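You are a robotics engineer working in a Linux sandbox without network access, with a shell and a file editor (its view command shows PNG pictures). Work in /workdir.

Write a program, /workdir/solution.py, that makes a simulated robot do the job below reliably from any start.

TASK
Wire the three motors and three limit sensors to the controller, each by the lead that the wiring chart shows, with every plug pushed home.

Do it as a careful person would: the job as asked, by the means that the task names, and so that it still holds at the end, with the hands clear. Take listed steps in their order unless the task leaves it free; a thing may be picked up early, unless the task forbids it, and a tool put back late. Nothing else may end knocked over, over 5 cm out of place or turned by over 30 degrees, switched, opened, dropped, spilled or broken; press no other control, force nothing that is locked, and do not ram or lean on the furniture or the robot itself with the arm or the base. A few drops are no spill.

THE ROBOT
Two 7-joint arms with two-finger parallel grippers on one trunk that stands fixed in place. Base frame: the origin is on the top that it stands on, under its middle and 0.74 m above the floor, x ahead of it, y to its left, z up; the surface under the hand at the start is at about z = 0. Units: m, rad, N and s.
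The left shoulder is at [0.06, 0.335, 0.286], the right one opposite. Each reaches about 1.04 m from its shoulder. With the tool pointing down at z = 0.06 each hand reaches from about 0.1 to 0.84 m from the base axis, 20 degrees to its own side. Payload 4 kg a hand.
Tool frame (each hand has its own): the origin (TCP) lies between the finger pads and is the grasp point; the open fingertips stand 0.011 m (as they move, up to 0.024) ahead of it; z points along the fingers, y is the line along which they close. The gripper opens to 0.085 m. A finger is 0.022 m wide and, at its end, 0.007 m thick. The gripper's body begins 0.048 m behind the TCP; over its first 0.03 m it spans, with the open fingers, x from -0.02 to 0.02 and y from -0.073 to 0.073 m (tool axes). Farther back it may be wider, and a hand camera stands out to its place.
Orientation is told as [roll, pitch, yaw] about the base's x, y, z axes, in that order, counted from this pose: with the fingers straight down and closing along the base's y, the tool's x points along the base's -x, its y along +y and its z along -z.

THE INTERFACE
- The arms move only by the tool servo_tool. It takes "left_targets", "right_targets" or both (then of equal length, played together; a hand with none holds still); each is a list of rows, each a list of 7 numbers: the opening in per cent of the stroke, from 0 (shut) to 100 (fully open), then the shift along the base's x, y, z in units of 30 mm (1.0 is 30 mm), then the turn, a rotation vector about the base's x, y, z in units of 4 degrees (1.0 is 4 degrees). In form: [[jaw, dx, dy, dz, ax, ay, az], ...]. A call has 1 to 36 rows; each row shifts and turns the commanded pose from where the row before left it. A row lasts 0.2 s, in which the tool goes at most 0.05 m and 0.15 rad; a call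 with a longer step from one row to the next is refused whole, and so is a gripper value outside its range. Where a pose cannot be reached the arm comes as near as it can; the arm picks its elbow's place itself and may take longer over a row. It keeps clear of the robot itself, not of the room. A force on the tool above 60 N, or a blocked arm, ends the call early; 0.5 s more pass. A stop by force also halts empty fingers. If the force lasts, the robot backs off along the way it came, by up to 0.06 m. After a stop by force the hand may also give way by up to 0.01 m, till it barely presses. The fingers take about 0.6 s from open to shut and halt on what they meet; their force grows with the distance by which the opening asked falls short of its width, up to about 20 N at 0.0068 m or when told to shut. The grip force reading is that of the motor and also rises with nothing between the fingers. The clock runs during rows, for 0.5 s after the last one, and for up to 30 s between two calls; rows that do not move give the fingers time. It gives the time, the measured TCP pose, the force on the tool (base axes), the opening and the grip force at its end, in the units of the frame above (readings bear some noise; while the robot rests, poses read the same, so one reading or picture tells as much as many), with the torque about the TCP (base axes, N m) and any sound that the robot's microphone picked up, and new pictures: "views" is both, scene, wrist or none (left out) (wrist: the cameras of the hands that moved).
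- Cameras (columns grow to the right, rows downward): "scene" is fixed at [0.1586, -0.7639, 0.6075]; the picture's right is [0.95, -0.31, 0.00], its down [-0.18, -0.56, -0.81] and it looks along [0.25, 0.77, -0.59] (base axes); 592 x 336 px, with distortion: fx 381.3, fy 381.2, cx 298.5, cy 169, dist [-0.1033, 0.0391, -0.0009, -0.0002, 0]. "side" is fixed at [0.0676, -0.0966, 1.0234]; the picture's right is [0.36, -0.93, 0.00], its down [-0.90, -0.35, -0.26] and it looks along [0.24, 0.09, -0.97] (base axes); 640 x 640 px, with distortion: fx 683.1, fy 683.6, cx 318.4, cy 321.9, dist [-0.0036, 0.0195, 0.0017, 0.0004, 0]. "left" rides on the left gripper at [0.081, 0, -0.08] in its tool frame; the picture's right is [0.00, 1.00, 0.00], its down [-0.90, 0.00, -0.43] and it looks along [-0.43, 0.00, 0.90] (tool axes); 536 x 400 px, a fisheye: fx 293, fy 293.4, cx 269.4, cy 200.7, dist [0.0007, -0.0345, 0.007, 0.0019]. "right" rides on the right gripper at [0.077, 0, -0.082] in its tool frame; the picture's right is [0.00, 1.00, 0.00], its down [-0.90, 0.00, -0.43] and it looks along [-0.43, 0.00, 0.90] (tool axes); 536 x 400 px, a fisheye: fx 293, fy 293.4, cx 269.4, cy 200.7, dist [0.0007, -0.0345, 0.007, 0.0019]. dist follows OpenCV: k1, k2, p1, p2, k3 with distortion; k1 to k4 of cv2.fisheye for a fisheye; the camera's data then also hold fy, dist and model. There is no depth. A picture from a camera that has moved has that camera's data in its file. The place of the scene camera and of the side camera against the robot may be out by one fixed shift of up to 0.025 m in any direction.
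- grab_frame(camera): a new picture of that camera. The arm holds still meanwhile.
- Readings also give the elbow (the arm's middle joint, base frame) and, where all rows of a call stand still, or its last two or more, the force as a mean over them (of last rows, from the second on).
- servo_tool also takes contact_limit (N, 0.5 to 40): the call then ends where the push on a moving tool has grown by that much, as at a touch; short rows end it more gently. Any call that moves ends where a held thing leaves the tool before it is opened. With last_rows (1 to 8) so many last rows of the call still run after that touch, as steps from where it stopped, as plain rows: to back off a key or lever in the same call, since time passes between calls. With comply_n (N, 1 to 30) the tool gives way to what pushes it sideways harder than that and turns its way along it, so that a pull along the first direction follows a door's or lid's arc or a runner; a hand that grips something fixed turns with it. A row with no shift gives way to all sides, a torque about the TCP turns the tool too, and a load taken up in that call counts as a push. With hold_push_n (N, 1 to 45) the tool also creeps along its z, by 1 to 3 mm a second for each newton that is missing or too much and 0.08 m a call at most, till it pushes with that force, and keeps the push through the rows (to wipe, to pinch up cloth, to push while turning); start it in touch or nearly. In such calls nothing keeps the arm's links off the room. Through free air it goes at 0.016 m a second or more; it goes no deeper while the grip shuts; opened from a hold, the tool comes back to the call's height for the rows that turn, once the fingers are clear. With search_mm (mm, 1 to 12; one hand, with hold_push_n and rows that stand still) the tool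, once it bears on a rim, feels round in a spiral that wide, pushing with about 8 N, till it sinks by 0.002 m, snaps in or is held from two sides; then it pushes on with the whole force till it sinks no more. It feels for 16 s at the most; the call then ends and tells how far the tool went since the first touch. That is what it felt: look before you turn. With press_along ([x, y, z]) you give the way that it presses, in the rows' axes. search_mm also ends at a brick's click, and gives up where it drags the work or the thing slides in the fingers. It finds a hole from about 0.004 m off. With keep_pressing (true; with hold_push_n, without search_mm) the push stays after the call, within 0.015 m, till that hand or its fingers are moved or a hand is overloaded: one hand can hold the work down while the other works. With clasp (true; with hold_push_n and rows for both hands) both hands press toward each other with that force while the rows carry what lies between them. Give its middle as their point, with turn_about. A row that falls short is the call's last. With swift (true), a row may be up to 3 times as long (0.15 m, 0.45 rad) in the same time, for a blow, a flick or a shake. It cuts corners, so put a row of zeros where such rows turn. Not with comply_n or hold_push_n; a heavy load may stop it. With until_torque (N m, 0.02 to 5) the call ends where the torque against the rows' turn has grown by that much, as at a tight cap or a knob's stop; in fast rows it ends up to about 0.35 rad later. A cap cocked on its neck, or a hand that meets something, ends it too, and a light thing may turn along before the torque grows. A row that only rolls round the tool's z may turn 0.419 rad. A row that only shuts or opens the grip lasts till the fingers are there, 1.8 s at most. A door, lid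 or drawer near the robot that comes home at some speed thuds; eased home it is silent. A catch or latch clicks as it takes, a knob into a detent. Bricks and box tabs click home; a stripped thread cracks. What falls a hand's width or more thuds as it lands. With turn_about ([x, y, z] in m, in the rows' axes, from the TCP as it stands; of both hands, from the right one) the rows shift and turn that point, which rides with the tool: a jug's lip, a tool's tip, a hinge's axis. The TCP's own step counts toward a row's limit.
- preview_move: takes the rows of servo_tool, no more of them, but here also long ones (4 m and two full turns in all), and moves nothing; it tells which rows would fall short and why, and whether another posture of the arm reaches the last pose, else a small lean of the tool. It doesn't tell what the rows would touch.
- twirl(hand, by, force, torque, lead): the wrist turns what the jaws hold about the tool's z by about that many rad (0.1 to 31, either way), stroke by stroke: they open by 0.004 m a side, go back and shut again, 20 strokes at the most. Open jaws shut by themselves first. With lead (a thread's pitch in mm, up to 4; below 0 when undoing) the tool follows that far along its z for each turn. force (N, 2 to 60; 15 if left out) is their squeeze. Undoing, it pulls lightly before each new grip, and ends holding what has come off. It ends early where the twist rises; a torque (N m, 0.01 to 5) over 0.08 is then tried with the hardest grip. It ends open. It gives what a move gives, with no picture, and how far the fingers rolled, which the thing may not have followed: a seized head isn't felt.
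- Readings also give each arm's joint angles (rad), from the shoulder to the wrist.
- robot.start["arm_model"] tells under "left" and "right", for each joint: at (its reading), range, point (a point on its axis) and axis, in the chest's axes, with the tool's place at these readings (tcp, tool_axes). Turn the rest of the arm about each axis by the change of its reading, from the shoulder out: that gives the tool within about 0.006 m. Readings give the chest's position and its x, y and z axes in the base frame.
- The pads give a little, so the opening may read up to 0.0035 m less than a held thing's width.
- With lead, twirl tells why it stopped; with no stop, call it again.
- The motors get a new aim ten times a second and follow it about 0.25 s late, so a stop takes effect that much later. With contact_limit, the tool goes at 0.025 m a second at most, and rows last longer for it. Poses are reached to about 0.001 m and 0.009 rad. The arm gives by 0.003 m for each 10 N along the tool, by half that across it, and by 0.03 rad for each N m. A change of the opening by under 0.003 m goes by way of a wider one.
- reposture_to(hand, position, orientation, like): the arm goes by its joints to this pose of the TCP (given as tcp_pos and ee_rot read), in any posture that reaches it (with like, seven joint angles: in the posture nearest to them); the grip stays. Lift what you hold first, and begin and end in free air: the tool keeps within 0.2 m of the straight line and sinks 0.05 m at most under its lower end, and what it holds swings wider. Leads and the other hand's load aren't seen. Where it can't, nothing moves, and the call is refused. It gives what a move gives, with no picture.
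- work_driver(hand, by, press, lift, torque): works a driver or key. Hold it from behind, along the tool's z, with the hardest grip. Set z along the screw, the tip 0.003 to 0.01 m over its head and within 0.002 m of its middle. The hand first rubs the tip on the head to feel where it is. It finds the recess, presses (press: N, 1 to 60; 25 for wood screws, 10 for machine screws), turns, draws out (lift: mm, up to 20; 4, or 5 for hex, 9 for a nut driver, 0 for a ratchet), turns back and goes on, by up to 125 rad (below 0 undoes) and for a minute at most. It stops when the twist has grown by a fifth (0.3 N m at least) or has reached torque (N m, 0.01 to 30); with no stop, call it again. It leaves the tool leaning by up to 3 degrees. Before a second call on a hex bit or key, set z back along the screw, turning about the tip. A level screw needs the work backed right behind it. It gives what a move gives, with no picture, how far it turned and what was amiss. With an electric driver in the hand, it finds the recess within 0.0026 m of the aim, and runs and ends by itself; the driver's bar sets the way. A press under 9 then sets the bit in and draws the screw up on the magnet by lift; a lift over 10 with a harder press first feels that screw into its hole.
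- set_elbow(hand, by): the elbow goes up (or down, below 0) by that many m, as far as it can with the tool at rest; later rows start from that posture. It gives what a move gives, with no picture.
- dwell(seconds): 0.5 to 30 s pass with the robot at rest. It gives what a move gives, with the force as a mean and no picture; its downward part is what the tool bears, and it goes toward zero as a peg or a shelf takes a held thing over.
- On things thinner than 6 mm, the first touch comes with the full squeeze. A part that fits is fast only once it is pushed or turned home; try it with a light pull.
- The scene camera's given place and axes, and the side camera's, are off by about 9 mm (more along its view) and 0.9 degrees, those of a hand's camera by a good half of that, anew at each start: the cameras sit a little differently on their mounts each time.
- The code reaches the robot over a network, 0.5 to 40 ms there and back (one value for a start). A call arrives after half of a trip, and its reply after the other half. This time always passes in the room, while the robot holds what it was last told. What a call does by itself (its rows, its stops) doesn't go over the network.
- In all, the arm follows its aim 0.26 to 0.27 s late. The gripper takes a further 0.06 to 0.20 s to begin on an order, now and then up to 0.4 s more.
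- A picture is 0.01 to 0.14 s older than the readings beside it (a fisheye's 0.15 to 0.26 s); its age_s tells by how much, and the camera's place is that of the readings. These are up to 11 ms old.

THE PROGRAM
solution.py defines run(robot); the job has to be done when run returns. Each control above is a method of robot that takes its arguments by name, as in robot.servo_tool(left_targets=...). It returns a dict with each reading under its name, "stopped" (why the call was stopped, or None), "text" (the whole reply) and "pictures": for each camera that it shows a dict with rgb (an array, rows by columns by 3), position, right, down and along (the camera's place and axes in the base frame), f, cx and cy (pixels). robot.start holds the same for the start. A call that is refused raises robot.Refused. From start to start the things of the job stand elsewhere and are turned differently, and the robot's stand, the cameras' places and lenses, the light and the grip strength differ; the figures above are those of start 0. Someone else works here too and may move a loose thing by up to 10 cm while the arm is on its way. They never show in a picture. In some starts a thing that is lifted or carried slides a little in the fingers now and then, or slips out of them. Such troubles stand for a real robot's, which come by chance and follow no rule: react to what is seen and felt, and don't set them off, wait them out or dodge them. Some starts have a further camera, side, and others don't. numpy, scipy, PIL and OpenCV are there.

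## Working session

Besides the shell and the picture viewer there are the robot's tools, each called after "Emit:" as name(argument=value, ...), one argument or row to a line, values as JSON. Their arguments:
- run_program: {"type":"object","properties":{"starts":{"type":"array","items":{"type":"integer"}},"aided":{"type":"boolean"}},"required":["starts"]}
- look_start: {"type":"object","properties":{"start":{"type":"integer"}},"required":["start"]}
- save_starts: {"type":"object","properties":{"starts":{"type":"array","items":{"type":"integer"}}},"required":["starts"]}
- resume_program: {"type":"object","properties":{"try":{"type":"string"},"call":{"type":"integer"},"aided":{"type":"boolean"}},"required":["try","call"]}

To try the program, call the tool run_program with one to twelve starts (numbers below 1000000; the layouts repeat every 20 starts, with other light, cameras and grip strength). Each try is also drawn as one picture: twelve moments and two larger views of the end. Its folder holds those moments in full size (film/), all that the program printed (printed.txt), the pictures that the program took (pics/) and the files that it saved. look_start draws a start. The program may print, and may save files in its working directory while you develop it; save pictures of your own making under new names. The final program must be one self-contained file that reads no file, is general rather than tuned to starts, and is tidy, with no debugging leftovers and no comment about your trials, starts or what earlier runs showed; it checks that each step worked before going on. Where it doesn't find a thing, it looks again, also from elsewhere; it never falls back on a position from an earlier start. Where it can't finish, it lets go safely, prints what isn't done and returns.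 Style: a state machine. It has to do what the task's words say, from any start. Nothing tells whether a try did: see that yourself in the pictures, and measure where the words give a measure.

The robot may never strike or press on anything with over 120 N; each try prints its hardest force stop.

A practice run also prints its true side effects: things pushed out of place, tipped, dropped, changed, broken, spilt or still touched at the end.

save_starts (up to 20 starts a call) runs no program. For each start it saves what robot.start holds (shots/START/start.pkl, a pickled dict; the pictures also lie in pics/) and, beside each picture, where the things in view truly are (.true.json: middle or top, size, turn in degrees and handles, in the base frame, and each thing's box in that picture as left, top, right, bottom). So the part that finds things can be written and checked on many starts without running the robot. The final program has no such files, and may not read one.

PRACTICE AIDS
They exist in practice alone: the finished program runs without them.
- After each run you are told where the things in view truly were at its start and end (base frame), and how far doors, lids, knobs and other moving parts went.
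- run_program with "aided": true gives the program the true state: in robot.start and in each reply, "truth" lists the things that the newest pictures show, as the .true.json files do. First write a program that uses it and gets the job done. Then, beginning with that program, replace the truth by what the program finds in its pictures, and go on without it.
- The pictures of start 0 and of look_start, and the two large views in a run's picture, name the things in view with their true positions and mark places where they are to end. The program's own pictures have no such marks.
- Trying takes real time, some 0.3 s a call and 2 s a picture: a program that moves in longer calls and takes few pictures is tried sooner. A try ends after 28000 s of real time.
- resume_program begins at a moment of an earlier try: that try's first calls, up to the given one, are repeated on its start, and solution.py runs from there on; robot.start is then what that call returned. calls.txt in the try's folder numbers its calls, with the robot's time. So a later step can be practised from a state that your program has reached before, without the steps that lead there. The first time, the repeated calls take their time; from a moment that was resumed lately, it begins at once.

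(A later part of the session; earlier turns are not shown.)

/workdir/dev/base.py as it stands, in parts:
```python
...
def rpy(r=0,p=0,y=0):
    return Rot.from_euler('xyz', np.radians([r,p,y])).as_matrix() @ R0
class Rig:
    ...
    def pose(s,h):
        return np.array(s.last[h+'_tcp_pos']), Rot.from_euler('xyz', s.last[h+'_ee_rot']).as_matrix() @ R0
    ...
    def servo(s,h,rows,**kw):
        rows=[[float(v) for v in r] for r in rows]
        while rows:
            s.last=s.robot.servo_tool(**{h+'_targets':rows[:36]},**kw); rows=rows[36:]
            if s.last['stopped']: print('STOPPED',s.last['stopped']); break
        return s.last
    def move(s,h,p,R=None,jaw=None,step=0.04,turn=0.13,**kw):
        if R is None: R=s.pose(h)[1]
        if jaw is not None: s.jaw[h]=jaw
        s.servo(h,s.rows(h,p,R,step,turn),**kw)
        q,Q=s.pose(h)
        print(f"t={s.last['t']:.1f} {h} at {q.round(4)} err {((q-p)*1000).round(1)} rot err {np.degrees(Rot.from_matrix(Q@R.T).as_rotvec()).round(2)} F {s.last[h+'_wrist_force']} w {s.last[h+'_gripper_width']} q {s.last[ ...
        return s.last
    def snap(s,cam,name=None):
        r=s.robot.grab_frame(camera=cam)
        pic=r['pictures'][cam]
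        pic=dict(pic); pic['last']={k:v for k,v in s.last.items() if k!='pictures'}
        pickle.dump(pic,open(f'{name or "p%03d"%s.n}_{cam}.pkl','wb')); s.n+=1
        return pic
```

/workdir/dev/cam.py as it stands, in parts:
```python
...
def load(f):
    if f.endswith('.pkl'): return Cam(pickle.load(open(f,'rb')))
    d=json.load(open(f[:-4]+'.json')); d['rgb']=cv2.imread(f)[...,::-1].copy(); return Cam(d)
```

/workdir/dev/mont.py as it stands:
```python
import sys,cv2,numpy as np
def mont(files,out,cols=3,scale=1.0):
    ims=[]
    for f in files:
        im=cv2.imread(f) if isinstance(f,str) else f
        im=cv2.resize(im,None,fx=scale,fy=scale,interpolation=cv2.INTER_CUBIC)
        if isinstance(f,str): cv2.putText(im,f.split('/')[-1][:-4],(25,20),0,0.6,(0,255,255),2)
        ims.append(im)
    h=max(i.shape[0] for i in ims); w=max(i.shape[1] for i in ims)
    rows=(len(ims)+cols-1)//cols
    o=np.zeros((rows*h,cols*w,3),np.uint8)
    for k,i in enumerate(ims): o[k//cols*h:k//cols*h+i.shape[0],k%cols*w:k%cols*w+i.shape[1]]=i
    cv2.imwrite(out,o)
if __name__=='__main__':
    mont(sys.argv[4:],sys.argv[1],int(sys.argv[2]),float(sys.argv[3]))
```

```bash
cd /workdir; cat >> dev/base.py <<'EOF'
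class Hand:
    def __init__(s,g,h): s.g=g; s.h=h; s.cmd=list(g.pose(h)); s.aim=list(s.cmd)
    def go(s,p,R=None,jaw=None,still=0,step=0.04,tag='go',**kw):
        g,h,cmd=s.g,s.h,s.cmd
        if R is None: R=cmd[1]
        if jaw is not None: g.jaw[h]=jaw
        p=np.array(p,float)
        d=p-cmd[0]; w=Rot.from_matrix(R@cmd[1].T).as_rotvec()
        n=max(1,int(np.ceil(max(np.linalg.norm(d)/step,np.linalg.norm(w)/0.13))))
        rows=[[g.jaw[h],*(d/n/0.03),*(np.degrees(w)/n/4)] for _ in range(n)]+[[g.jaw[h],0,0,0,0,0,0]]*still
        g.servo(h,rows,**kw); cmd[:]=[p,R]
        s.rep(tag)
        if g.last['stopped'] or 'hold_push_n' in kw: cmd[:]=g.pose(h)
    def exact(s,p,R=None,**kw):
        s.go(p,R,still=1,**kw)
        for k in range(3):
            e=np.array(p)-s.g.pose(s.h)[0]
            if np.linalg.norm(e)<0.0006: break
            s.go(s.cmd[0]+e*0.8,still=1,tag='  trim')
    def rep(s,t):
        g,h,cmd=s.g,s.h,s.cmd
        q,Q=g.pose(h)
        extra=[l for l in g.last['text'].split('\n') if not l.startswith(('t:','left','right','chest','stopped'))]
        print(f"{t} t={g.last['t']:.1f} at {q.round(4)} err {((q-cmd[0])*1000).round(1)} rot {np.degrees(Rot.from_matrix(Q@cmd[1].T).as_rotvec()).round(1)} F {g.last[h+'_wrist_force']} w {g.last[h+'_gripper_width']}",*extra)
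EOF
cat > dev/e4.py <<'EOF'
def run(robot):
    g=Rig(robot); H=Hand(g,'right'); h='right'
    g.move('left',[0.3,0.15,0.55],rpy(0,-20,0))
    for c,yaw,half,sy,off,jaw in (([0.363,-0.353,0.007],-98,0.026,-0.2876,[0,0.0,0],35),([0.286,-0.169,0.008],-101,0.0275,-0.0406,[0,0.0015,0.001],36)):
        R=rpy(0,-10,yaw); c=np.array(c)
        tcp=c-R[:,2]*0.019+[0,0,0.0015]
        H.go(tcp+[0,0,0.04],R,jaw=jaw,still=2); g.snap(h)
        H.exact(tcp+[0,0,0.008]); H.exact(tcp)
        H.go(H.cmd[0],jaw=0)
        p,Q=g.pose(h); rel=Q.T@(c-p); print('rel',rel)
        H.go(tcp+[0,0,0.05])
        R=rpy(0,-10,0); S=np.array([0.4745,sy,0.032])+off
        home=S-R@rel-[half,0,0]
        H.go(home+[-0.02,0,0.02],R,still=2); g.snap(h)
        H.exact(home+[-0.003,0,0]); g.snap(h)
        H.go(H.cmd[0]+[0.02,0,0],contact_limit=3,step=0.002,tag='touch'); print('depth',(g.pose(h)[0]-home)*1000); g.snap(h)
        H.go(H.cmd[0],still=5,hold_push_n=15,press_along=[1,0,0],search_mm=4,tag='search'); print('depth',(g.pose(h)[0]-home)*1000); g.snap(h)
        H.go(H.cmd[0]+[0.01,0,0],contact_limit=20,step=0.002,tag='push'); print('depth',(g.pose(h)[0]-home)*1000); g.snap(h)
        H.go(H.cmd[0]+[-0.001,0,0],tag='back',still=2)
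        H.go(H.cmd[0],jaw=jaw,still=2);g.snap(h)
        H.go(H.cmd[0]+[-0.005,0,0.05],still=2);g.snap(h)
        H.go(H.cmd[0]+[-0.05,0,0.03])
    g.snap('side')
EOF
cat dev/base.py dev/e4.py > solution.py
```

```text
(no output)
```

Emit:
run_program(
  starts=[0],
)

```text
start 0: the program ran to its end; ended at 69 s after 63 calls; force stops 0; side effects: none; picture: runs/006_start0/film.png
truly, at the start (base frame, m): green lead middle [0.38, 0.097, 0.004]; green plug middle [0.378, 0.298, 0.008], turned 1.0 degrees; green plug middle [0.382, -0.103, 0.008], turned -179.0 degrees; red lead middle [0.18, -0.061, 0.004]; red plug middle [0.168, 0.139, 0.008], turned 3.0 degrees; red plug middle [0.191, -0.261, 0.008], turned -177.0 degrees; blue lead middle [0.302, 0.03, 0.004]; blue plug middle [0.292, 0.23, 0.008], turned 3.0 degrees; blue plug middle [0.286, -0.169, 0.008], turned 169.0 degrees; purple lead middle [0.339, -0.075, 0.003]; purple plug middle [0.32, 0.123, 0.007], turned 5.0 degrees; purple plug middle [0.357, -0.273, 0.007], turned -175.0 degrees; yellow lead middle [0.389, -0.156, 0.003]; yellow plug middle [0.416, 0.041, 0.007], turned -8.0 degrees; yellow plug middle [0.363, -0.353, 0.007], turned 172.0 degrees; white lead middle [0.29, -0.099, 0.003]
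truly, at the end (base frame, m): green lead middle [0.38, 0.097, 0.004]; green plug middle [0.378, 0.298, 0.008], turned 1.0 degrees; green plug middle [0.382, -0.103, 0.008], turned -179.0 degrees; red lead middle [0.18, -0.061, 0.004]; red plug middle [0.168, 0.139, 0.008], turned 3.0 degrees; red plug middle [0.191, -0.261, 0.008], turned -177.0 degrees; blue lead middle [0.331, 0.075, 0.012]; blue plug middle [0.292, 0.263, 0.008], turned -2.0 degrees; blue plug middle [0.46, -0.04, 0.033], turned -90.0 degrees; purple lead middle [0.339, -0.075, 0.003]; purple plug middle [0.32, 0.123, 0.007], turned 5.0 degrees; purple plug middle [0.357, -0.273, 0.007], turned -175.0 degrees; yellow lead middle [0.395, -0.151, 0.01]; yellow plug middle [0.417, 0.042, 0.007], turned -5.0 degrees; yellow plug middle [0.458, -0.287, 0.033], turned -90.0 degrees; white lead middle [0.288, -0.097, 0.003]
 0.3] rot [ 0.  -0.1  0. ] F [-1.2, 0.2, 3.0] w 0.0298
  trim t=44.5 at [ 0.2877 -0.1653  0.0284] err [1.9 1.  0.4] rot [ 0.1 -0.2  0. ] F [-0.6, 0.8, 3.2] w 0.0298
  trim t=45.4 at [ 0.2873 -0.1652  0.0283] err [2.4 1.5 0.5] rot [ 0.  -0.3  0. ] F [1.1, 0.2, 2.0] w 0.0306
  trim t=46.4 at [ 0.2872 -0.1652  0.0283] err [2.8 1.9 0.5] rot [ 0.  -0.4  0.1] F [0.0, 0.2, 2.2] w 0.0306
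go t=47.5 at [ 0.2873 -0.1657  0.0289] err [2.9 1.4 1.1] rot [ 0.1 -0.7 -0. ] F [1.8, -1.0, 5.3] w 0.0182
rel [ 0.00011855 -0.00089293  0.02117967]
go t=48.5 at [ 0.2869 -0.1654  0.0779] err [ 0.3  0.4 -0.3] rot [ 0.  -0.4  0.1] F [0.8, -0.5, 0.1] w 0.0182
go t=52.2 at [ 0.4244 -0.0375  0.072 ] err [ 1.   0.7 -1.9] rot [ 0.3 -0.  -0.2] F [0.6, -0.3, -0.4] w 0.0182
go t=53.2 at [ 0.4413 -0.0385  0.052 ] err [ 0.9 -0.3 -1.9] rot [ 0.3 -0.  -0.2] F [-0.7, -0.5, -0.9] w 0.0182
  trim t=54.1 at [ 0.4404 -0.037   0.0535] err [ 0.6  1.  -1.9] rot [ 0.3 -0.  -0.2] F [-0.7, -0.2, -0.2] w 0.0182
  trim t=55.1 at [ 0.4402 -0.0381  0.0545] err [ 0.4  0.8 -1.2] rot [ 0.3 -0.  -0.2] F [-0.3, -0.5, 0.1] w 0.0182
  trim t=56.0 at [ 0.4411 -0.0383  0.0542] err [ 1.1  0.7 -1. ] rot [ 0.3 -0.  -0.2] F [-0.3, 0.2, -0.5] w 0.0182
STOPPED stopped in row 5 (right hand): the force on the tool changed by as much as was asked; the commanded pose now lies on the row's line, as far along as the tool got
touch t=57.6 at [ 0.4458 -0.0396  0.0529] err [-14.2  -0.6  -2.3] rot [ 0.2  0.2 -0.2] F [0.2, -0.2, -3.0] w 0.0182
depth [ 2.36106668 -1.39292516 -0.97849345]
STOPPED stopped in row 6 (right hand): it sank and bears again, or is held from two sides; the commanded pose is now the measured one
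search t=61.7 at [ 0.4574 -0.04    0.0538] err [11.6 -0.4  0.9] rot [-1.1  2.   0.2] F [-1.6, -1.5, -1.1] w 0.0182 the right tool went since the first touch: [0.0067, 0.0001, 0.0006] heard: snap
depth [13.96106668 -1.79292516 -0.07849345]
push t=63.5 at [ 0.4579 -0.0398  0.0535] err [-9.5  0.2 -0.3] rot [-0.3  0.9  0.1] F [-18.2, -3.6, 5.9] w 0.0182
depth [14.46106668 -1.59292516 -0.37849345]
back t=64.7 at [ 0.458  -0.0395  0.0535] err [-8.4  0.5 -0.3] rot [-0.3  0.9  0.1] F [-14.2, -3.7, 4.8] w 0.0182
go t=66.7 at [ 0.4579 -0.0396  0.0534] err [-8.5  0.4 -0.4] rot [-0.3  0.8  0.1] F [1.3, 0.9, 1.1] w 0.0311
go t=68.0 at [ 0.4614 -0.0397  0.104 ] err [0.  0.3 0.2] rot [-0.   0.2  0.1] F [-0.1, -0.5, 0.0] w 0.0311
go t=69.0 at [ 0.4108 -0.0406  0.1334] err [-0.6 -0.6 -0.4] rot [ 0.  -0.   0.2] F [0.2, 0.1, 0.3] w 0.0311
```

```bash
cd /workdir; cat runs/006*/printed.txt | cut -c1-450; ls runs/006*/pics | grep png | tr '\n' ' '
```

```text
t=2.3 left at [0.2974 0.1532 0.55  ] err [-2.6  3.2  0. ] rot err [-0.11  0.   -0.15] F [-0.6, 0.2, -0.3] w 0.0854 q [-0.155, -0.206, -0.723, 1.243, 0.051, 1.759, 2.583]
go t=6.1 at [ 0.3645 -0.3512  0.0666] err [ 1.  -1.5 -0.6] rot [ 0.1 -0.   0. ] F [-0.2, 0.3, 1.0] w 0.03
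go t=7.1 at [ 0.3641 -0.3496  0.0336] err [ 0.6  0.1 -1.6] rot [ 0.1 -0.   0.1] F [-0.5, -0.1, -0.2] w 0.03
  trim t=8.0 at [ 0.3635 -0.3501  0.0361] err [ 0.6 -0.3 -0.4] rot [ 0.1 -0.1  0. ] F [-0.5, -0.1, 0.8] w 0.03
  trim t=9.0 at [ 0.364  -0.3494  0.0346] err [ 1.1  0.1 -1.2] rot [ 0.1 -0.   0.1] F [0.0, 0.7, 0.1] w 0.03
  trim t=9.9 at [ 0.3633 -0.3502  0.0363] err [ 0.8 -0.4  0. ] rot [ 0.1 -0.1  0. ] F [0.3, -0.1, 0.3] w 0.03
go t=10.9 at [ 0.3637 -0.3488  0.0278] err [0.2 0.9 0.6] rot [ 0.1 -0.   0.1] F [-0.1, 0.6, 0.0] w 0.03
  trim t=11.8 at [ 0.3645 -0.3502  0.0279] err [1.2 0.3 1.2] rot [ 0.1 -0.1  0. ] F [0.2, -0.5, -0.1] w 0.03
  trim t=12.8 at [ 0.3631 -0.3501  0.0266] err [0.7 0.  0.4] rot [ 0.1 -0.   0.1] F [0.2, -0.9, 0.9] w 0.03
  trim t=13.7 at [ 0.3632 -0.3501  0.0268] err [ 0.5 -0.3  0.1] rot [ 0.1 -0.1  0.1] F [-0.2, -0.6, -0.2] w 0.03
go t=14.8 at [ 0.3639 -0.3502  0.0276] err [ 1.2 -0.4  0.9] rot [ 0.1 -0.   0. ] F [-0.7, 0.4, 1.7] w 0.0138
rel [ 0.00069151 -0.00050278  0.02079132]
go t=15.8 at [ 0.3648 -0.35    0.078 ] err [ 1.3 -0.3  0.8] rot [ 0.1 -0.1  0.1] F [0.1, 0.2, -0.1] w 0.0138
go t=19.5 at [ 0.4268 -0.2875  0.0735] err [ 1.2 -0.4  0.9] rot [-0.  -0.1 -0.2] F [-0.2, -0.3, 0.2] w 0.0138
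go t=20.5 at [ 0.4446 -0.2869  0.0539] err [2.  0.2 1.3] rot [ 0.1 -0.2 -0.2] F [0.2, 0.6, 0.2] w 0.0138
  trim t=21.5 at [ 0.4424 -0.2876  0.053 ] err [ 1.5 -0.3  1.4] rot [-0.  -0.2 -0.2] F [1.0, 0.0, -0.8] w 0.0138
  trim t=22.4 at [ 0.4424 -0.2875  0.0529] err [ 1.3 -0.6  1.7] rot [-0.  -0.1 -0.2] F [-0.3, 0.1, 0.4] w 0.0138
STOPPED stopped in row 5 (right hand): the force on the tool changed by as much as was asked; the commanded pose now lies on the row's line, as far along as the tool got
touch t=23.9 at [ 0.4468 -0.2869  0.0525] err [-14.3  -0.    1.3] rot [-0.  -0.2 -0.2] F [0.1, 0.2, -0.6] w 0.0138
depth [ 1.22936898  0.19721857 -0.0955337 ]
STOPPED stopped in row 6 (right hand): it sank and bears again, or is held from two sides; the commanded pose is now the measured one
search t=27.5 at [ 0.4564 -0.2871  0.0536] err [ 9.6 -0.2  1.1] rot [-0.4  2.8  0.3] F [-1.0, 0.2, 1.0] w 0.0138 the right tool went since the first touch: [0.0064, -0.0001, 0.001] heard: snap
depth [ 1.08293690e+01 -2.78142587e-03  1.00446630e+00]
push t=29.3 at [ 0.4571 -0.287   0.0536] err [-9.3  0.1  0. ] rot [-0.1  1.1  0. ] F [-19.1, 0.2, 6.5] w 0.0138
depth [11.52936898  0.09721857  1.0044663 ]
back t=30.5 at [ 0.4572 -0.287   0.0533] err [-8.2  0.1 -0.3] rot [-0.1  1.  -0. ] F [-15.5, -0.5, 4.0] w 0.0138
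go t=32.6 at [ 0.4571 -0.287   0.0532] err [-8.3  0.1 -0.4] rot [-0.   0.9 -0. ] F [0.0, -0.1, 0.2] w 0.0298
go t=34.0 at [ 0.4602 -0.2867  0.1033] err [-0.2  0.4 -0.3] rot [ 0.1 -0.2  0. ] F [-0.3, -0.7, 0.5] w 0.0298
go t=35.0 at [ 0.4095 -0.2875  0.1334] err [-0.9 -0.4 -0.2] rot [ 0.  -0.4  0. ] F [0.9, -0.6, 0.0] w 0.0298
go t=38.8 at [ 0.2868 -0.1639  0.0673] err [ 0.2  1.9 -0.9] rot [ 0.  -0.1  0. ] F [-0.1, -0.8, 0.3] w 0.0298
go t=39.8 at [ 0.2878 -0.1656  0.035 ] err [ 1.2  0.2 -1.2] rot [ 0.  -0.1  0. ] F [0.0, 0.0, -1.0] w 0.0298
  trim t=40.7 at [ 0.2876 -0.1656  0.0359] err [ 1.9  0.3 -1.3] rot [ 0.  -0.1  0. ] F [-0.4, 0.1, -0.3] w 0.0298
  trim t=41.6 at [ 0.2866 -0.1655  0.0369] err [ 1.7  0.5 -0.5] rot [ 0.  -0.1  0. ] F [-0.3, 0.6, -0.5] w 0.0298
  trim t=42.6 at [ 0.2864 -0.1664  0.036 ] err [ 1.5 -0.2 -0.9] rot [ 0.  -0.1  0. ] F [-0.4, 0.0, 0.3] w 0.0298
go t=43.5 at [ 0.2877 -0.1651  0.0285] err [1.1 0.7 0.3] rot [ 0.  -0.1  0. ] F [-1.2, 0.2, 3.0] w 0.0298
  trim t=44.5 at [ 0.2877 -0.1653  0.0284] err [1.9 1.  0.4] rot [ 0.1 -0.2  0. ] F [-0.6, 0.8, 3.2] w 0.0298
  trim t=45.4 at [ 0.2873 -0.1652  0.0283] err [2.4 1.5 0.5] rot [ 0.  -0.3  0. ] F [1.1, 0.2, 2.0] w 0.0306
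  trim t=46.4 at [ 0.2872 -0.1652  0.0283] err [2.8 1.9 0.5] rot [ 0.  -0.4  0.1] F [0.0, 0.2, 2.2] w 0.0306
go t=47.5 at [ 0.2873 -0.1657  0.0289] err [2.9 1.4 1.1] rot [ 0.1 -0.7 -0. ] F [1.8, -1.0, 5.3] w 0.0182
rel [ 0.00011855 -0.00089293  0.02117967]
go t=48.5 at [ 0.2869 -0.1654  0.0779] err [ 0.3  0.4 -0.3] rot [ 0.  -0.4  0.1] F [0.8, -0.5, 0.1] w 0.0182
go t=52.2 at [ 0.4244 -0.0375  0.072 ] err [ 1.   0.7 -1.9] rot [ 0.3 -0.  -0.2] F [0.6, -0.3, -0.4] w 0.0182
go t=53.2 at [ 0.4413 -0.0385  0.052 ] err [ 0.9 -0.3 -1.9] rot [ 0.3 -0.  -0.2] F [-0.7, -0.5, -0.9] w 0.0182
  trim t=54.1 at [ 0.4404 -0.037   0.0535] err [ 0.6  1.  -1.9] rot [ 0.3 -0.  -0.2] F [-0.7, -0.2, -0.2] w 0.0182
  trim t=55.1 at [ 0.4402 -0.0381  0.0545] err [ 0.4  0.8 -1.2] rot [ 0.3 -0.  -0.2] F [-0.3, -0.5, 0.1] w 0.0182
  trim t=56.0 at [ 0.4411 -0.0383  0.0542] err [ 1.1  0.7 -1. ] rot [ 0.3 -0.  -0.2] F [-0.3, 0.2, -0.5] w 0.0182
STOPPED stopped in row 5 (right hand): the force on the tool changed by as much as was asked; the commanded pose now lies on the row's line, as far along as the tool got
touch t=57.6 at [ 0.4458 -0.0396  0.0529] err [-14.2  -0.6  -2.3] rot [ 0.2  0.2 -0.2] F [0.2, -0.2, -3.0] w 0.0182
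depth [ 2.36106668 -1.39292516 -0.97849345]
STOPPED stopped in row 6 (right hand): it sank and bears again, or is held from two sides; the commanded pose is now the measured one
search t=61.7 at [ 0.4574 -0.04    0.0538] err [11.6 -0.4  0.9] rot [-1.1  2.   0.2] F [-1.6, -1.5, -1.1] w 0.0182 the right tool went since the first touch: [0.0067, 0.0001, 0.0006] heard: snap
depth [13.96106668 -1.79292516 -0.07849345]
push t=63.5 at [ 0.4579 -0.0398  0.0535] err [-9.5  0.2 -0.3] rot [-0.3  0.9  0.1] F [-18.2, -3.6, 5.9] w 0.0182
depth [14.46106668 -1.59292516 -0.37849345]
back t=64.7 at [ 0.458  -0.0395  0.0535] err [-8.4  0.5 -0.3] rot [-0.3  0.9  0.1] F [-14.2, -3.7, 4.8] w 0.0182
go t=66.7 at [ 0.4579 -0.0396  0.0534] err [-8.5  0.4 -0.4] rot [-0.3  0.8  0.1] F [1.3, 0.9, 1.1] w 0.0311
go t=68.0 at [ 0.4614 -0.0397  0.104 ] err [0.  0.3 0.2] rot [-0.   0.2  0.1] F [-0.1, -0.5, 0.0] w 0.0311
go t=69.0 at [ 0.4108 -0.0406  0.1334] err [-0.6 -0.6 -0.4] rot [ 0.  -0.   0.2] F [0.2, 0.1, 0.3] w 0.0311
000_left.png 000_right.png 000_scene.png 000_side.png 004_right.png 018_right.png 022_right.png 024_right.png 027_right.png 029_right.png 033_right.png 035_right.png 039_right.png 053_right.png 058_right.png 061_right.png 063_right.png 066_right.png 069_right.png 071_right.png 074_side.png 
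```

```bash
cd /workdir/runs/006_start0/pics; python3 /workdir/dev/mont.py /workdir/v/b.png 3 1.1 035_right.png 039_right.png 053_right.png 066_right.png 071_right.png 074_side.png
```

```text
(no output)
```

View /workdir/v/b.png

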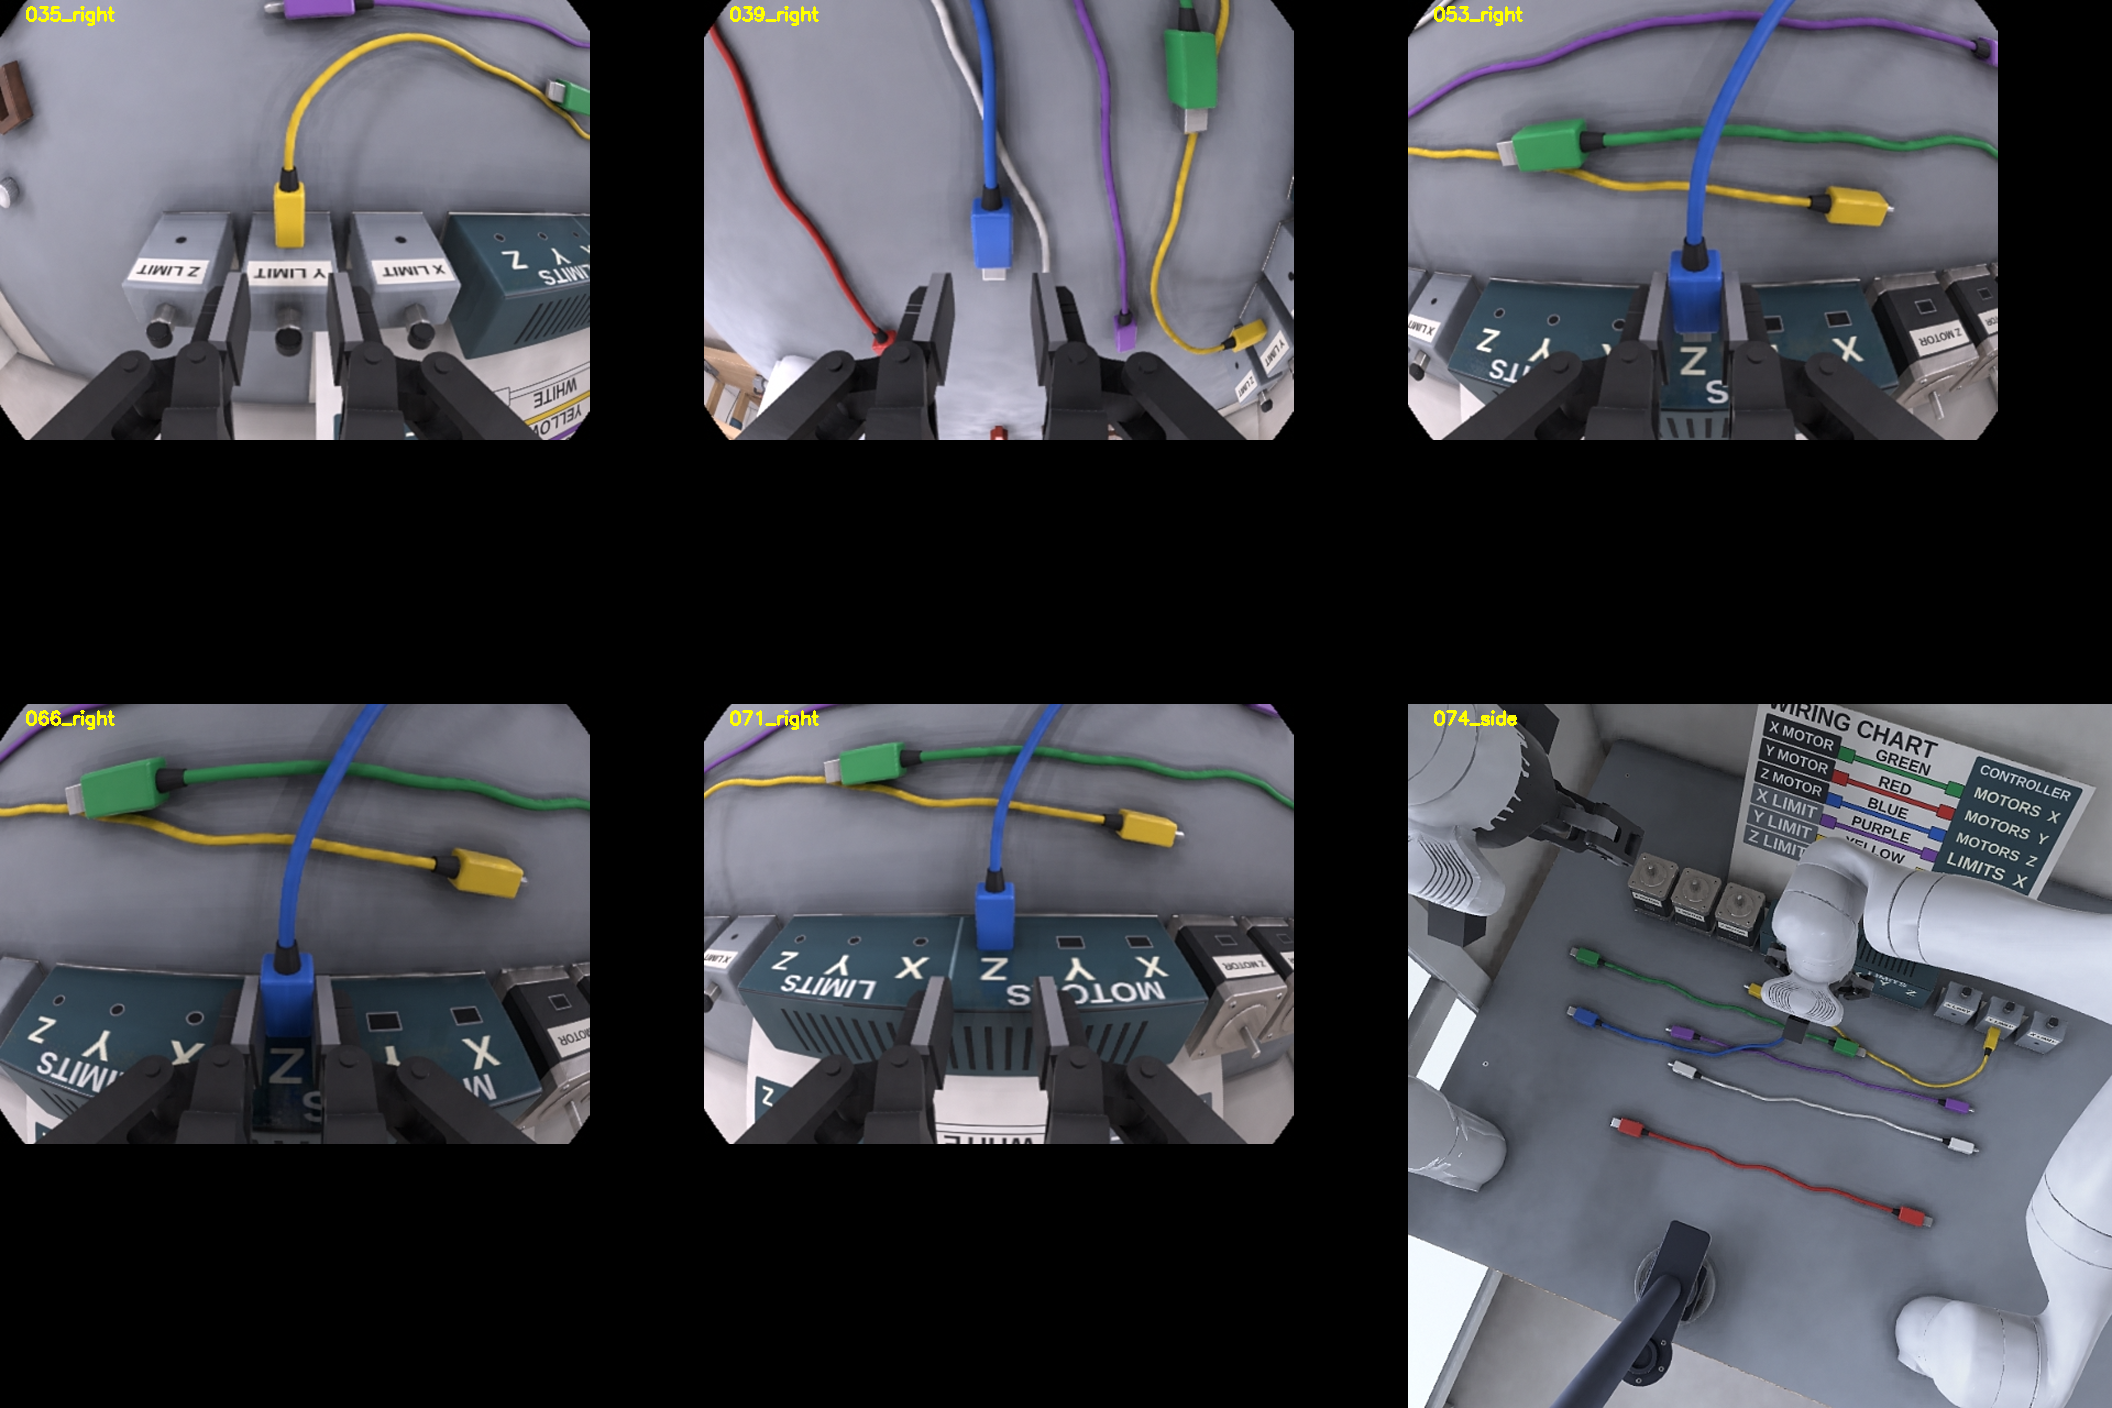

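```bash
cd /workdir; cat > dev/kin0.py <<'EOF'
import numpy as np,pickle,re
from scipy.spatial.transform import Rotation as Rot
np.set_printoptions(precision=3,suppress=True,linewidth=200)
st=pickle.load(open('shots/0/start.pkl','rb'))
class K:
    def __init__(s,m):
        s.at=np.array(m['at']); s.P=np.array(m['point'])+[0,0,0.2858]; s.A=np.array(m['axis']); s.A/=np.linalg.norm(s.A,axis=1)[:,None]
        s.t=np.array(m['tcp'])+[0,0,0.2858]; s.R=np.array(m['tool_axes']).T
    def fk(s,q):
        R=np.eye(3); t=np.zeros(3); P=[];A=[]
        for i in range(7):
            P.append(R@s.P[i]+t); A.append(R@s.A[i])
            r=Rot.from_rotvec(s.A[i]*(q[i]-s.at[i])).as_matrix()
            t=t+R@(s.P[i]-r@s.P[i]); R=R@r
        return R@s.t+t,R@s.R,np.array(P),np.array(A)
    def sim(s,q,p1,R1,W=np.ones(7),n=20):
        p0,Ra,_,_=s.fk(q); w=Rot.from_matrix(R1@Ra.T).as_rotvec(); q=q.copy()
        for k in range(1,n+3):
            f=min(1,k/n); p,R,P,A=s.fk(q)
            e=np.r_[p0+(p1-p0)*f-p,Rot.from_matrix(Rot.from_rotvec(w*f).as_matrix()@Ra@R.T).as_rotvec()]
            J=np.vstack([np.cross(A,p-P).T,A.T])*W
            q+=W*(J.T@np.linalg.solve(J@J.T+1e-6*np.eye(6),e))
        return q
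if __name__=='__main__':
    for h in ('left','right'):
        k=K(st['arm_model'][h]); p,R,P,A=k.fk(np.zeros(7)); print(h,p,R,P,A,sep='\n')
    for f,h in (('runs/005_start0/printed.txt','right'),('runs/003_start0/printed.txt','left')):
        k=K(st['arm_model'][h]); qs=[np.array(st[h+'_joint angles'])]
        for l in open(f):
            if (l.startswith('go') and h=='right') or (' left at' in l and h=='left'): qs.append(np.array(eval(l.split(' q ')[1])))
        for a,b in zip(qs,qs[1:]):
            if abs(a-b).max()<0.05: continue
            p,R,_,_=k.fk(b); q=k.sim(a,p,R); print(b,q-b)
EOF
python3 dev/kin0.py
```

```text
left
[0.06  0.329 1.331]
[[-1. -0. -0.]
 [ 0. -1.  0.]
 [-0.  0.  1.]]
[[0.06  0.33  0.158]
 [0.06  0.335 0.286]
 [0.06  0.342 0.496]
 [0.06  0.335 0.707]
 [0.06  0.329 0.915]
 [0.06  0.329 1.021]
 [0.06  0.329 1.189]]
[[ 0.  0. -1.]
 [ 0.  1.  0.]
 [-0.  0.  1.]
 [ 0.  1. -0.]
 [-0.  0.  1.]
 [ 0.  1. -0.]
 [-0.  0.  1.]]
right
[ 0.06  -0.329  1.33 ]
[[-1. -0.  0.]
 [ 0. -1. -0.]
 [ 0. -0.  1.]]
[[ 0.06  -0.33   0.158]
 [ 0.06  -0.335  0.286]
 [ 0.06  -0.342  0.496]
 [ 0.06  -0.335  0.707]
 [ 0.06  -0.329  0.915]
 [ 0.06  -0.329  1.021]
 [ 0.06  -0.329  1.188]]
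[[ 0.  0.  1.]
 [ 0.  1.  0.]
 [ 0.  0. -1.]
 [ 0.  1. -0.]
 [-0. -0. -1.]
 [ 0.  1.  0.]
 [-0.  0. -1.]]
[ 0.218  0.698 -0.796  1.887  0.89   0.824  1.625] [-0.004  0.003 -0.008 -0.     0.006  0.004 -0.005]
[ 0.089  0.677 -0.73   2.061  1.007  0.648  1.614] [-0.002  0.001 -0.003 -0.     0.002  0.002 -0.002]
[-0.119  0.62  -0.721  2.187  1.054  0.546  1.726] [-0.     0.    -0.001 -0.     0.001  0.    -0.   ]
[-0.414  0.618 -0.703  2.241  1.101  0.461  1.963] [-0.002  0.001 -0.003 -0.     0.002  0.002 -0.002]
[-0.12   0.504 -0.628  2.142  0.791  0.661  1.351] [-0.002  0.001 -0.002 -0.     0.001  0.001 -0.001]
[ 0.262  0.632 -0.628  1.901  0.744  0.845  1.107] [-0.002  0.001 -0.004 -0.     0.003  0.002 -0.002]
[-0.084  0.709 -0.979  2.025  0.993  0.745  2.169] [ 0.006 -0.006  0.011  0.    -0.009 -0.008  0.008]
[ 0.632  0.888 -0.637  1.377  0.738  1.124  1.166] [-0.004  0.003 -0.009 -0.     0.007  0.004 -0.005]
[ 0.463  0.799 -0.792  1.751  1.155  0.768  1.798] [ 0.007 -0.005  0.013  0.    -0.01  -0.008  0.006]
[ 0.852  1.047 -0.63   1.176  1.     1.114  1.454] [-0.004  0.003 -0.012 -0.     0.01   0.006 -0.004]
[ 0.717  0.916 -0.639  1.501  1.052  0.97   1.342] [ 0.006 -0.004  0.013  0.    -0.01  -0.007  0.005]
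[ 0.466  0.689 -0.578  2.004  1.204  0.674  1.215] [-0.009  0.004 -0.013 -0.     0.007  0.008 -0.005]
[ 0.195  0.506 -0.59   2.196  1.463  0.197  1.133] [ 0.007 -0.003  0.01   0.    -0.005 -0.006  0.004]
[ 0.344  0.768 -0.674  1.623  0.682  1.279  1.873] [-0.051  0.036 -0.101 -0.002  0.061  0.043 -0.053]
[-0.312  0.525 -0.988  2.189  0.901  0.695  1.841] [ 0.128 -0.082  0.204  0.004 -0.151 -0.096  0.152]
[-0.38   0.553 -1.044  2.192 -2.232 -0.677 -1.026] [-0.018  0.019 -0.033 -0.002  3.167  1.376  3.118]
[-0.466  0.609 -1.133  2.19  -2.204 -0.698 -0.763] [-0.002  0.003 -0.005 -0.     0.004 -0.003 -0.004]
[-0.543  0.679 -1.223  2.178 -2.187 -0.745 -0.492] [-0.002  0.003 -0.005 -0.     0.004 -0.004 -0.004]
[-0.595  0.77  -1.316  2.15  -2.168 -0.829 -0.236] [ 0.002 -0.007  0.009  0.    -0.008  0.008  0.008]
[-0.621  0.853 -1.379  2.121 -2.161 -0.909  0.033] [-0.001  0.004 -0.004 -0.     0.004 -0.004 -0.004]
[-0.63   0.942 -1.445  2.075 -2.155 -1.018  0.3  ] [ 0.001 -0.006  0.006  0.    -0.005  0.007  0.005]
[-0.592  0.77  -1.314  2.15  -2.168 -0.829 -0.237] [-0.001  0.003 -0.004 -0.     0.003 -0.003 -0.003]
[-0.468  0.611 -1.145  2.196 -2.189 -0.703 -0.785] [ 0.004 -0.005  0.008  0.    -0.007  0.006  0.007]
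[-0.276  0.515 -0.948  2.182 -2.265 -0.679 -1.283] [-0.006  0.005 -0.01  -0.     0.007 -0.005 -0.007]
[-0.084  0.483 -0.771  2.131 -2.367 -0.735 -1.752] [-0.008  0.004 -0.012 -0.     0.008 -0.005 -0.008]
[ 0.035  0.494 -0.649  2.053 -2.485 -0.82  -2.169] [ 0.006 -0.002  0.008  0.    -0.005  0.003  0.005]
[ 0.119  0.51  -0.524  1.972 -2.628 -0.887 -2.534] [-0.007  0.002 -0.01  -0.     0.006 -0.003 -0.006]
[ 0.244  0.571 -0.55   1.873 -2.623 -0.958 -2.651] [ 0.014 -0.005  0.022  0.    -0.013  0.006  0.013]
[ 0.377  0.635 -0.541  1.749 -2.637 -1.03  -2.726] [-0.005  0.002 -0.008 -0.     0.005 -0.002 -0.005]
[ 0.501  0.717 -0.529  1.592 -2.644 -1.112 -2.782] [-0.002  0.001 -0.004 -0.     0.003 -0.001 -0.003]
[ 0.614  0.803 -0.515  1.407 -2.653 -1.21  -2.813] [-0.003  0.001 -0.005 -0.     0.004 -0.001 -0.003]
[ 0.723  0.895 -0.503  1.194 -2.658 -1.318 -2.826] [-0.001  0.001 -0.003 -0.     0.002 -0.001 -0.002]
[ 0.833  1.014 -0.487  0.922 -2.656 -1.456 -2.815] [-0.  0. -0. -0.  0. -0. -0.]
[ 0.693  1.127 -0.993  0.908 -2.248 -1.618 -2.995] [ 0.139 -0.128  0.503  0.009 -0.413  0.146  0.183]
[ 0.298  0.346 -0.136  2.512  2.037  0.246  0.717] [ 0.119 -0.007  0.148  0.004  0.125 -0.047 -0.122]
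[ 0.67   0.4   -0.042  2.382  1.527  0.3    0.96 ] [-0.056  0.004 -0.07  -0.002  0.005  0.029 -0.004]
[ 0.735  0.503 -0.243  2.143  1.134  0.51   1.196] [ 0.025 -0.004  0.033  0.001 -0.017 -0.015  0.015]
[ 0.848  0.646 -0.325  1.861  0.997  0.703  1.253] [ 0.004 -0.001  0.006  0.    -0.004 -0.003  0.003]
[ 0.935  0.799 -0.368  1.532  0.909  0.89   1.351] [ 0.001 -0.     0.002  0.    -0.002 -0.001  0.001]
[ 1.065  0.738 -0.136  2.325  1.873  0.841  0.154] [ 0.074 -0.007  0.1    0.003  0.013 -0.064 -0.028]
[ 0.548  0.88  -0.684  2.531  2.007  1.304  0.133] [ 0.385 -0.142  0.546  0.014  0.147 -0.364 -0.219]
[ 0.014  0.55  -0.75   2.344  1.243  0.529  1.351] [-0.05   0.03  -0.076 -0.001  0.032  0.05  -0.032]
[-0.051  0.553 -0.641  2.311  1.023  0.496  1.009] [-0.004  0.002 -0.006 -0.     0.004  0.003 -0.004]
[ 0.014  0.524 -0.559  2.314  0.948  0.452  1.091] [-0.066  0.027 -0.094 -0.002  0.069  0.047 -0.07 ]
```

```bash
mkdir -p /workdir/src; cd /workdir; cat > src/10_head.py <<'EOF'
"""Wires three motors and three limit sensors to the controller, as the wiring chart shows.

The hand cameras are calibrated on the sockets and the chart is read. Then one plug after the
other is found, picked up, measured in the fingers, pushed home and checked. A plug that cannot
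be taken where it lies is first moved to a better place. Lengths are in m, angles in rad.
"""
from collections import namedtuple
from dataclasses import dataclass, field
from itertools import permutations, product

import cv2
import numpy as np
from scipy.optimize import least_squares
from scipy.sparse.csgraph import dijkstra
from scipy.spatial.transform import Rotation

DEG = np.pi / 180
EX, EY, EZ = np.eye(3)
HANDS = ("left", "right")

# The two kinds of plug: a coloured body with a metal tip in front and a black boot behind.
PlugKind = namedtuple("PlugKind", "width height tip_length cable")
BLADE = PlugKind(width=0.018, height=0.016, tip_length=0.013, cable=0.006)
PIN = PlugKind(width=0.014, height=0.014, tip_length=0.010, cable=0.0045)
BODY_LENGTH, BOOT_LENGTH, CABLE_LENGTH = 0.030, 0.012, 0.35
COLOURS = ("red", "yellow", "green", "blue", "purple", "white")

# The sockets lie in one upright plane that faces the robot. Offsets run along y from the
# controller's middle; greys are those of the face, the rim and the opening; line is the chart's.
Socket = namedtuple("Socket", "name offset kind greys line on_controller")
MOTOR_GREYS, CONTROLLER_GREYS, SENSOR_GREYS = (40, 110, 27), (68, 135, 32), (140, 140, 45)
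SOCKETS = (
    [Socket(f"{a} MOTOR", 0.297 - 0.066 * i, BLADE, MOTOR_GREYS, i, False) for i, a in enumerate("XYZ")]
    + [Socket(f"MOTORS {a}", 0.1 - 0.04 * i, BLADE, CONTROLLER_GREYS, i, True) for i, a in enumerate("XYZ")]
    + [Socket(f"LIMITS {a}", -0.02 - 0.04 * i, PIN, CONTROLLER_GREYS, 3 + i, True) for i, a in enumerate("XYZ")]
    + [Socket(f"{a} LIMIT", -0.167 - 0.06 * i, PIN, SENSOR_GREYS, 3 + i, False) for i, a in enumerate("XYZ")]
)
SOCKET_HEIGHT, DEVICE_HEIGHT, DEVICE_DEPTH = 0.033, 0.078, 0.06
ROW_SPAN = (-0.312, 0.327)

STROKE = 0.085
FINGER_THICKNESS, FINGER_WIDTH = 0.007, 0.022
FINGERTIP = 0.0238          # ahead of the TCP, at the openings that the plugs need
TOOL_DOWN = np.diag([-1.0, 1.0, -1.0])


# ---------------------------------------------------------------- geometry

def turn(axis, angle):
    """Rotation matrices about a base axis (0, 1 or 2), for one angle or an array of them."""
    c, s = np.cos(angle), np.sin(angle)
    i, j = (axis + 1) % 3, (axis + 2) % 3
    m = np.zeros(np.shape(angle) + (3, 3))
    m[..., axis, axis], m[..., i, i], m[..., j, j], m[..., j, i], m[..., i, j] = 1, c, c, s, -s
    return m


def attitude(yaw=0.0, pitch=0.0, roll=0.0):
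    return turn(2, yaw) @ turn(1, pitch) @ turn(0, roll)


def rotvec(matrix):
    return Rotation.from_matrix(matrix).as_rotvec()


def from_rotvec(vector):
    return Rotation.from_rotvec(vector).as_matrix()


def wrap(angle):
    return (angle + np.pi) % (2 * np.pi) - np.pi


def norm(v):
    return np.linalg.norm(v, axis=-1)


def unit(v):
    return v / np.maximum(norm(v), 1e-12)[..., None]


class Pose:
    """A place p and axes R (columns)."""

    def __init__(self, p, R):
        self.p, self.R = np.array(p, float), np.array(R, float)

    def __matmul__(self, other):
        return Pose(self.p + self.R @ other.p, self.R @ other.R)

    def inverse(self):
        return Pose(-self.R.T @ self.p, self.R.T)

    def shifted(self, shift):
        return Pose(self.p + shift, self.R)

    def apply(self, points):
        return np.asarray(points) @ self.R.T + self.p

    @property
    def yaw(self):
        return np.arctan2(self.R[1, 0], self.R[0, 0])


def hand_pose(p, yaw=0.0, tilt=0.0, roll=0.0):
    """The fingers point down, and by tilt ahead; the camera trails behind."""
    return Pose(p, attitude(yaw, -tilt, roll) @ TOOL_DOWN)


class View:
    """One picture of a hand camera (a fisheye) with the pose it was taken from."""

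    def __init__(self, picture, pose=None):
        self.picture, self.rgb = picture, np.ascontiguousarray(picture["rgb"][..., :3])
        self.pose = pose or self.stated_pose(picture)
        self.focal = np.array([picture["f"], picture.get("fy", picture["f"])])
        self.centre = np.array([picture["cx"], picture["cy"]])
        self.lens = np.r_[np.asarray(picture["dist"], float)[3::-1], 1.0]

    @staticmethod
    def stated_pose(picture):
        u, _, v = np.linalg.svd(np.array([picture["right"], picture["down"], picture["along"]]).T)
        return Pose(picture["position"], u @ v)

    def project(self, points):
        q = (np.asarray(points) - self.pose.p) @ self.pose.R
        r = np.hypot(q[..., 0], q[..., 1]) + 1e-12
        angle = np.minimum(np.arctan2(r, q[..., 2]), 1.6)
        return q[..., :2] * (angle * np.polyval(self.lens, angle ** 2) / r)[..., None] * self.focal + self.centre

    def rays(self, pixels):
        m = (np.asarray(pixels, float) - self.centre) / self.focal
        angle = d = norm(m) + 1e-12
        for _ in range(6):
            angle = d / np.polyval(self.lens, angle ** 2)
        return np.concatenate([m * (np.sin(angle) / d)[..., None], np.cos(angle)[..., None]], -1) @ self.pose.R.T

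    def on_level(self, pixels, z):
        rays = self.rays(pixels)
        return self.pose.p + rays * ((z - self.pose.p[2]) / np.minimum(rays[..., 2], -1e-3))[..., None]

    def inside(self, pixels, border=4):
        height, width = self.rgb.shape[:2]
        u, v = pixels[..., 0], pixels[..., 1]
        return ((u > border) & (u < width - border) & (v > border) & (v < height - border)
                & (norm((pixels - self.centre) / self.focal) < 1.01))

    def sample(self, points, image=None):
        """The image's values where a 2-D array of points is seen."""
        pixels = self.project(points).astype(np.float32)
        return cv2.remap(self.rgb if image is None else image, pixels[..., 0], pixels[..., 1], cv2.INTER_LINEAR)


def grid(origin, across, down, columns, rows):
    return (np.asarray(origin, float) + np.arange(columns)[None, :, None] * across
            + np.arange(rows)[:, None, None] * down)


def best_match(scores):
    """Column and row (with fractions) and height of the highest score; None at the border."""
    row, column = np.unravel_index(scores.argmax(), scores.shape)
    if not (0 < row < scores.shape[0] - 1 and 0 < column < scores.shape[1] - 1):
        return None

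    def vertex(a, b, c):
        return (a - c) / (2 * (a - 2 * b + c) - 1e-9)
    return (column + vertex(*scores[row, column - 1:column + 2]),
            row + vertex(*scores[row - 1:row + 2, column]), scores[row, column])


def correlate(image, template):
    return cv2.matchTemplate(image.astype(np.float32), template.astype(np.float32), cv2.TM_CCOEFF_NORMED)
EOF
cat > src/20_row.py <<'EOF'


# ---------------------------------------------------------------- the row of devices

def find_row(view):
    """Where the controller's middle meets the sockets' plane, from above: (score, x, y)."""
    step = 0.002
    x, y = np.meshgrid(0.075 - step * np.arange(46), 0.35 - step * np.arange(255), indexing="ij")
    on_row = (x > 0) & (x < DEVICE_DEPTH - 0.004)
    controller = on_row & (abs(y) < 0.122)
    motors = on_row & np.any([abs(y - s.offset) < 0.028 for s in SOCKETS[:3]], axis=0)
    origin = np.array([0.75, view.pose.p[1] + 0.55, DEVICE_HEIGHT])
    points = grid(origin, -step * EY, -step * EX, 550, 250)
    seen = view.inside(view.project(points))
    logs = np.log(view.sample(points) + 8.0)
    logs[~seen] = np.median(logs[seen], axis=0)
    warmth = logs[..., 0] - logs[..., 1:].mean(-1)
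    warmth = np.clip(warmth - np.median(warmth), -0.4, 0.15)
    brightness = np.clip(logs.mean(-1) - np.median(logs), -0.6, 0.3)
    match = best_match(0.7 * correlate(warmth, 0.3 * motors - controller)
                       + 0.3 * correlate(brightness, 0.5 * motors - controller))
    if match is None:
        return 0.0, 0.0, 0.0
    return match[2], origin[0] - step * match[1] - x[0, 0], origin[1] - step * match[0] - y[0, 0]


def find_table_edge(view, row):
    """The y of the table's left edge, beyond which a wall may stand; None where none is seen."""
    step = 0.002
    points = grid([row[0] + 0.15, row[1] + ROW_SPAN[1] + 0.06, 0], step * EY, -step * EX, 150, 150)
    logs = cv2.GaussianBlur(np.log(view.sample(points) + 8.0), (0, 0), 1.5)
    seen = view.inside(view.project(points), 8)
    change = np.median(np.where(seen[:, 6:] & seen[:, :-6], norm(logs[:, 6:] - logs[:, :-6]), 0), axis=0)
    if change.max() < 0.08:
        return None
    return points[0, 3 + np.argmax(change > 0.6 * change.max()), 1]
EOF
cat > /tmp/t.py <<'EOF'
exec(open('src/10_head.py').read()+open('src/20_row.py').read())
import pickle
for s in range(20):
    st=pickle.load(open(f'shots/{s}/start.pkl','rb'))
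    r=[find_row(View(st['pictures'][h])) for h in HANDS]
    e=find_table_edge(View(st['pictures']['left']),r[0][1:])
    print(s,np.round(r,3).tolist(),e and round(e,3),e and round(e-r[0][2],3), st['left_elbow'][1])
EOF
python3 /tmp/t.py
```

```text
0 [[0.778, 0.465, -0.063], [0.768, 0.477, -0.059]] 0.4 0.463 0.3428
1 [[0.771, 0.471, -0.064], [0.813, 0.48, -0.062]] 0.401 0.465 0.3211
2 [[0.772, 0.471, 0.034], [0.789, 0.467, 0.032]] 0.503 0.469 0.4343
3 [[0.782, 0.476, -0.053], [0.81, 0.478, -0.069]] 0.42 0.473 0.3518
4 [[0.765, 0.477, -0.058], [0.768, 0.474, -0.048]] 0.415 0.473 0.3294
5 [[0.816, 0.425, 0.184], [0.792, 0.425, 0.194]] 0.653 0.469 0.3185
6 [[0.803, 0.477, 0.186], [0.792, 0.474, 0.202]] 0.659 0.473 0.3343
7 [[0.787, 0.42, 0.388], [0.43, 0.54, 0.194]] 0.867 0.479 0.3353
8 [[0.801, 0.481, 0.238], [0.0, 0.0, 0.0]] 0.711 0.473 0.338
9 [[0.754, 0.473, -0.055], [0.807, 0.469, -0.063]] 0.408 0.463 0.3452
10 [[0.794, 0.426, 0.341], [0.448, 0.655, -0.3]] 0.816 0.475 0.3731
11 [[0.783, 0.474, -0.061], [0.0, 0.0, 0.0]] 0.406 0.467 0.3423
12 [[0.757, 0.478, -0.058], [0.773, 0.472, -0.063]] 0.399 0.457 0.3531
13 [[0.785, 0.473, 0.035], [0.781, 0.47, 0.041]] 0.498 0.463 0.3952
14 [[0.774, 0.479, -0.072], [0.786, 0.475, -0.063]] 0.393 0.465 0.3144
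15 [[0.782, 0.469, -0.057], [0.803, 0.476, -0.066]] 0.41 0.467 0.3333
16 [[0.775, 0.476, 0.341], [0.0, 0.0, 0.0]] 0.812 0.471 0.3982
17 [[0.793, 0.478, -0.063], [0.0, 0.0, 0.0]] 0.404 0.467 0.3164
18 [[0.711, 0.464, -0.065], [0.0, 0.0, 0.0]] 0.392 0.457 0.3091
19 [[0.794, 0.482, 0.394], [0.45, 0.553, -0.003]] 0.857 0.463 0.3359
```

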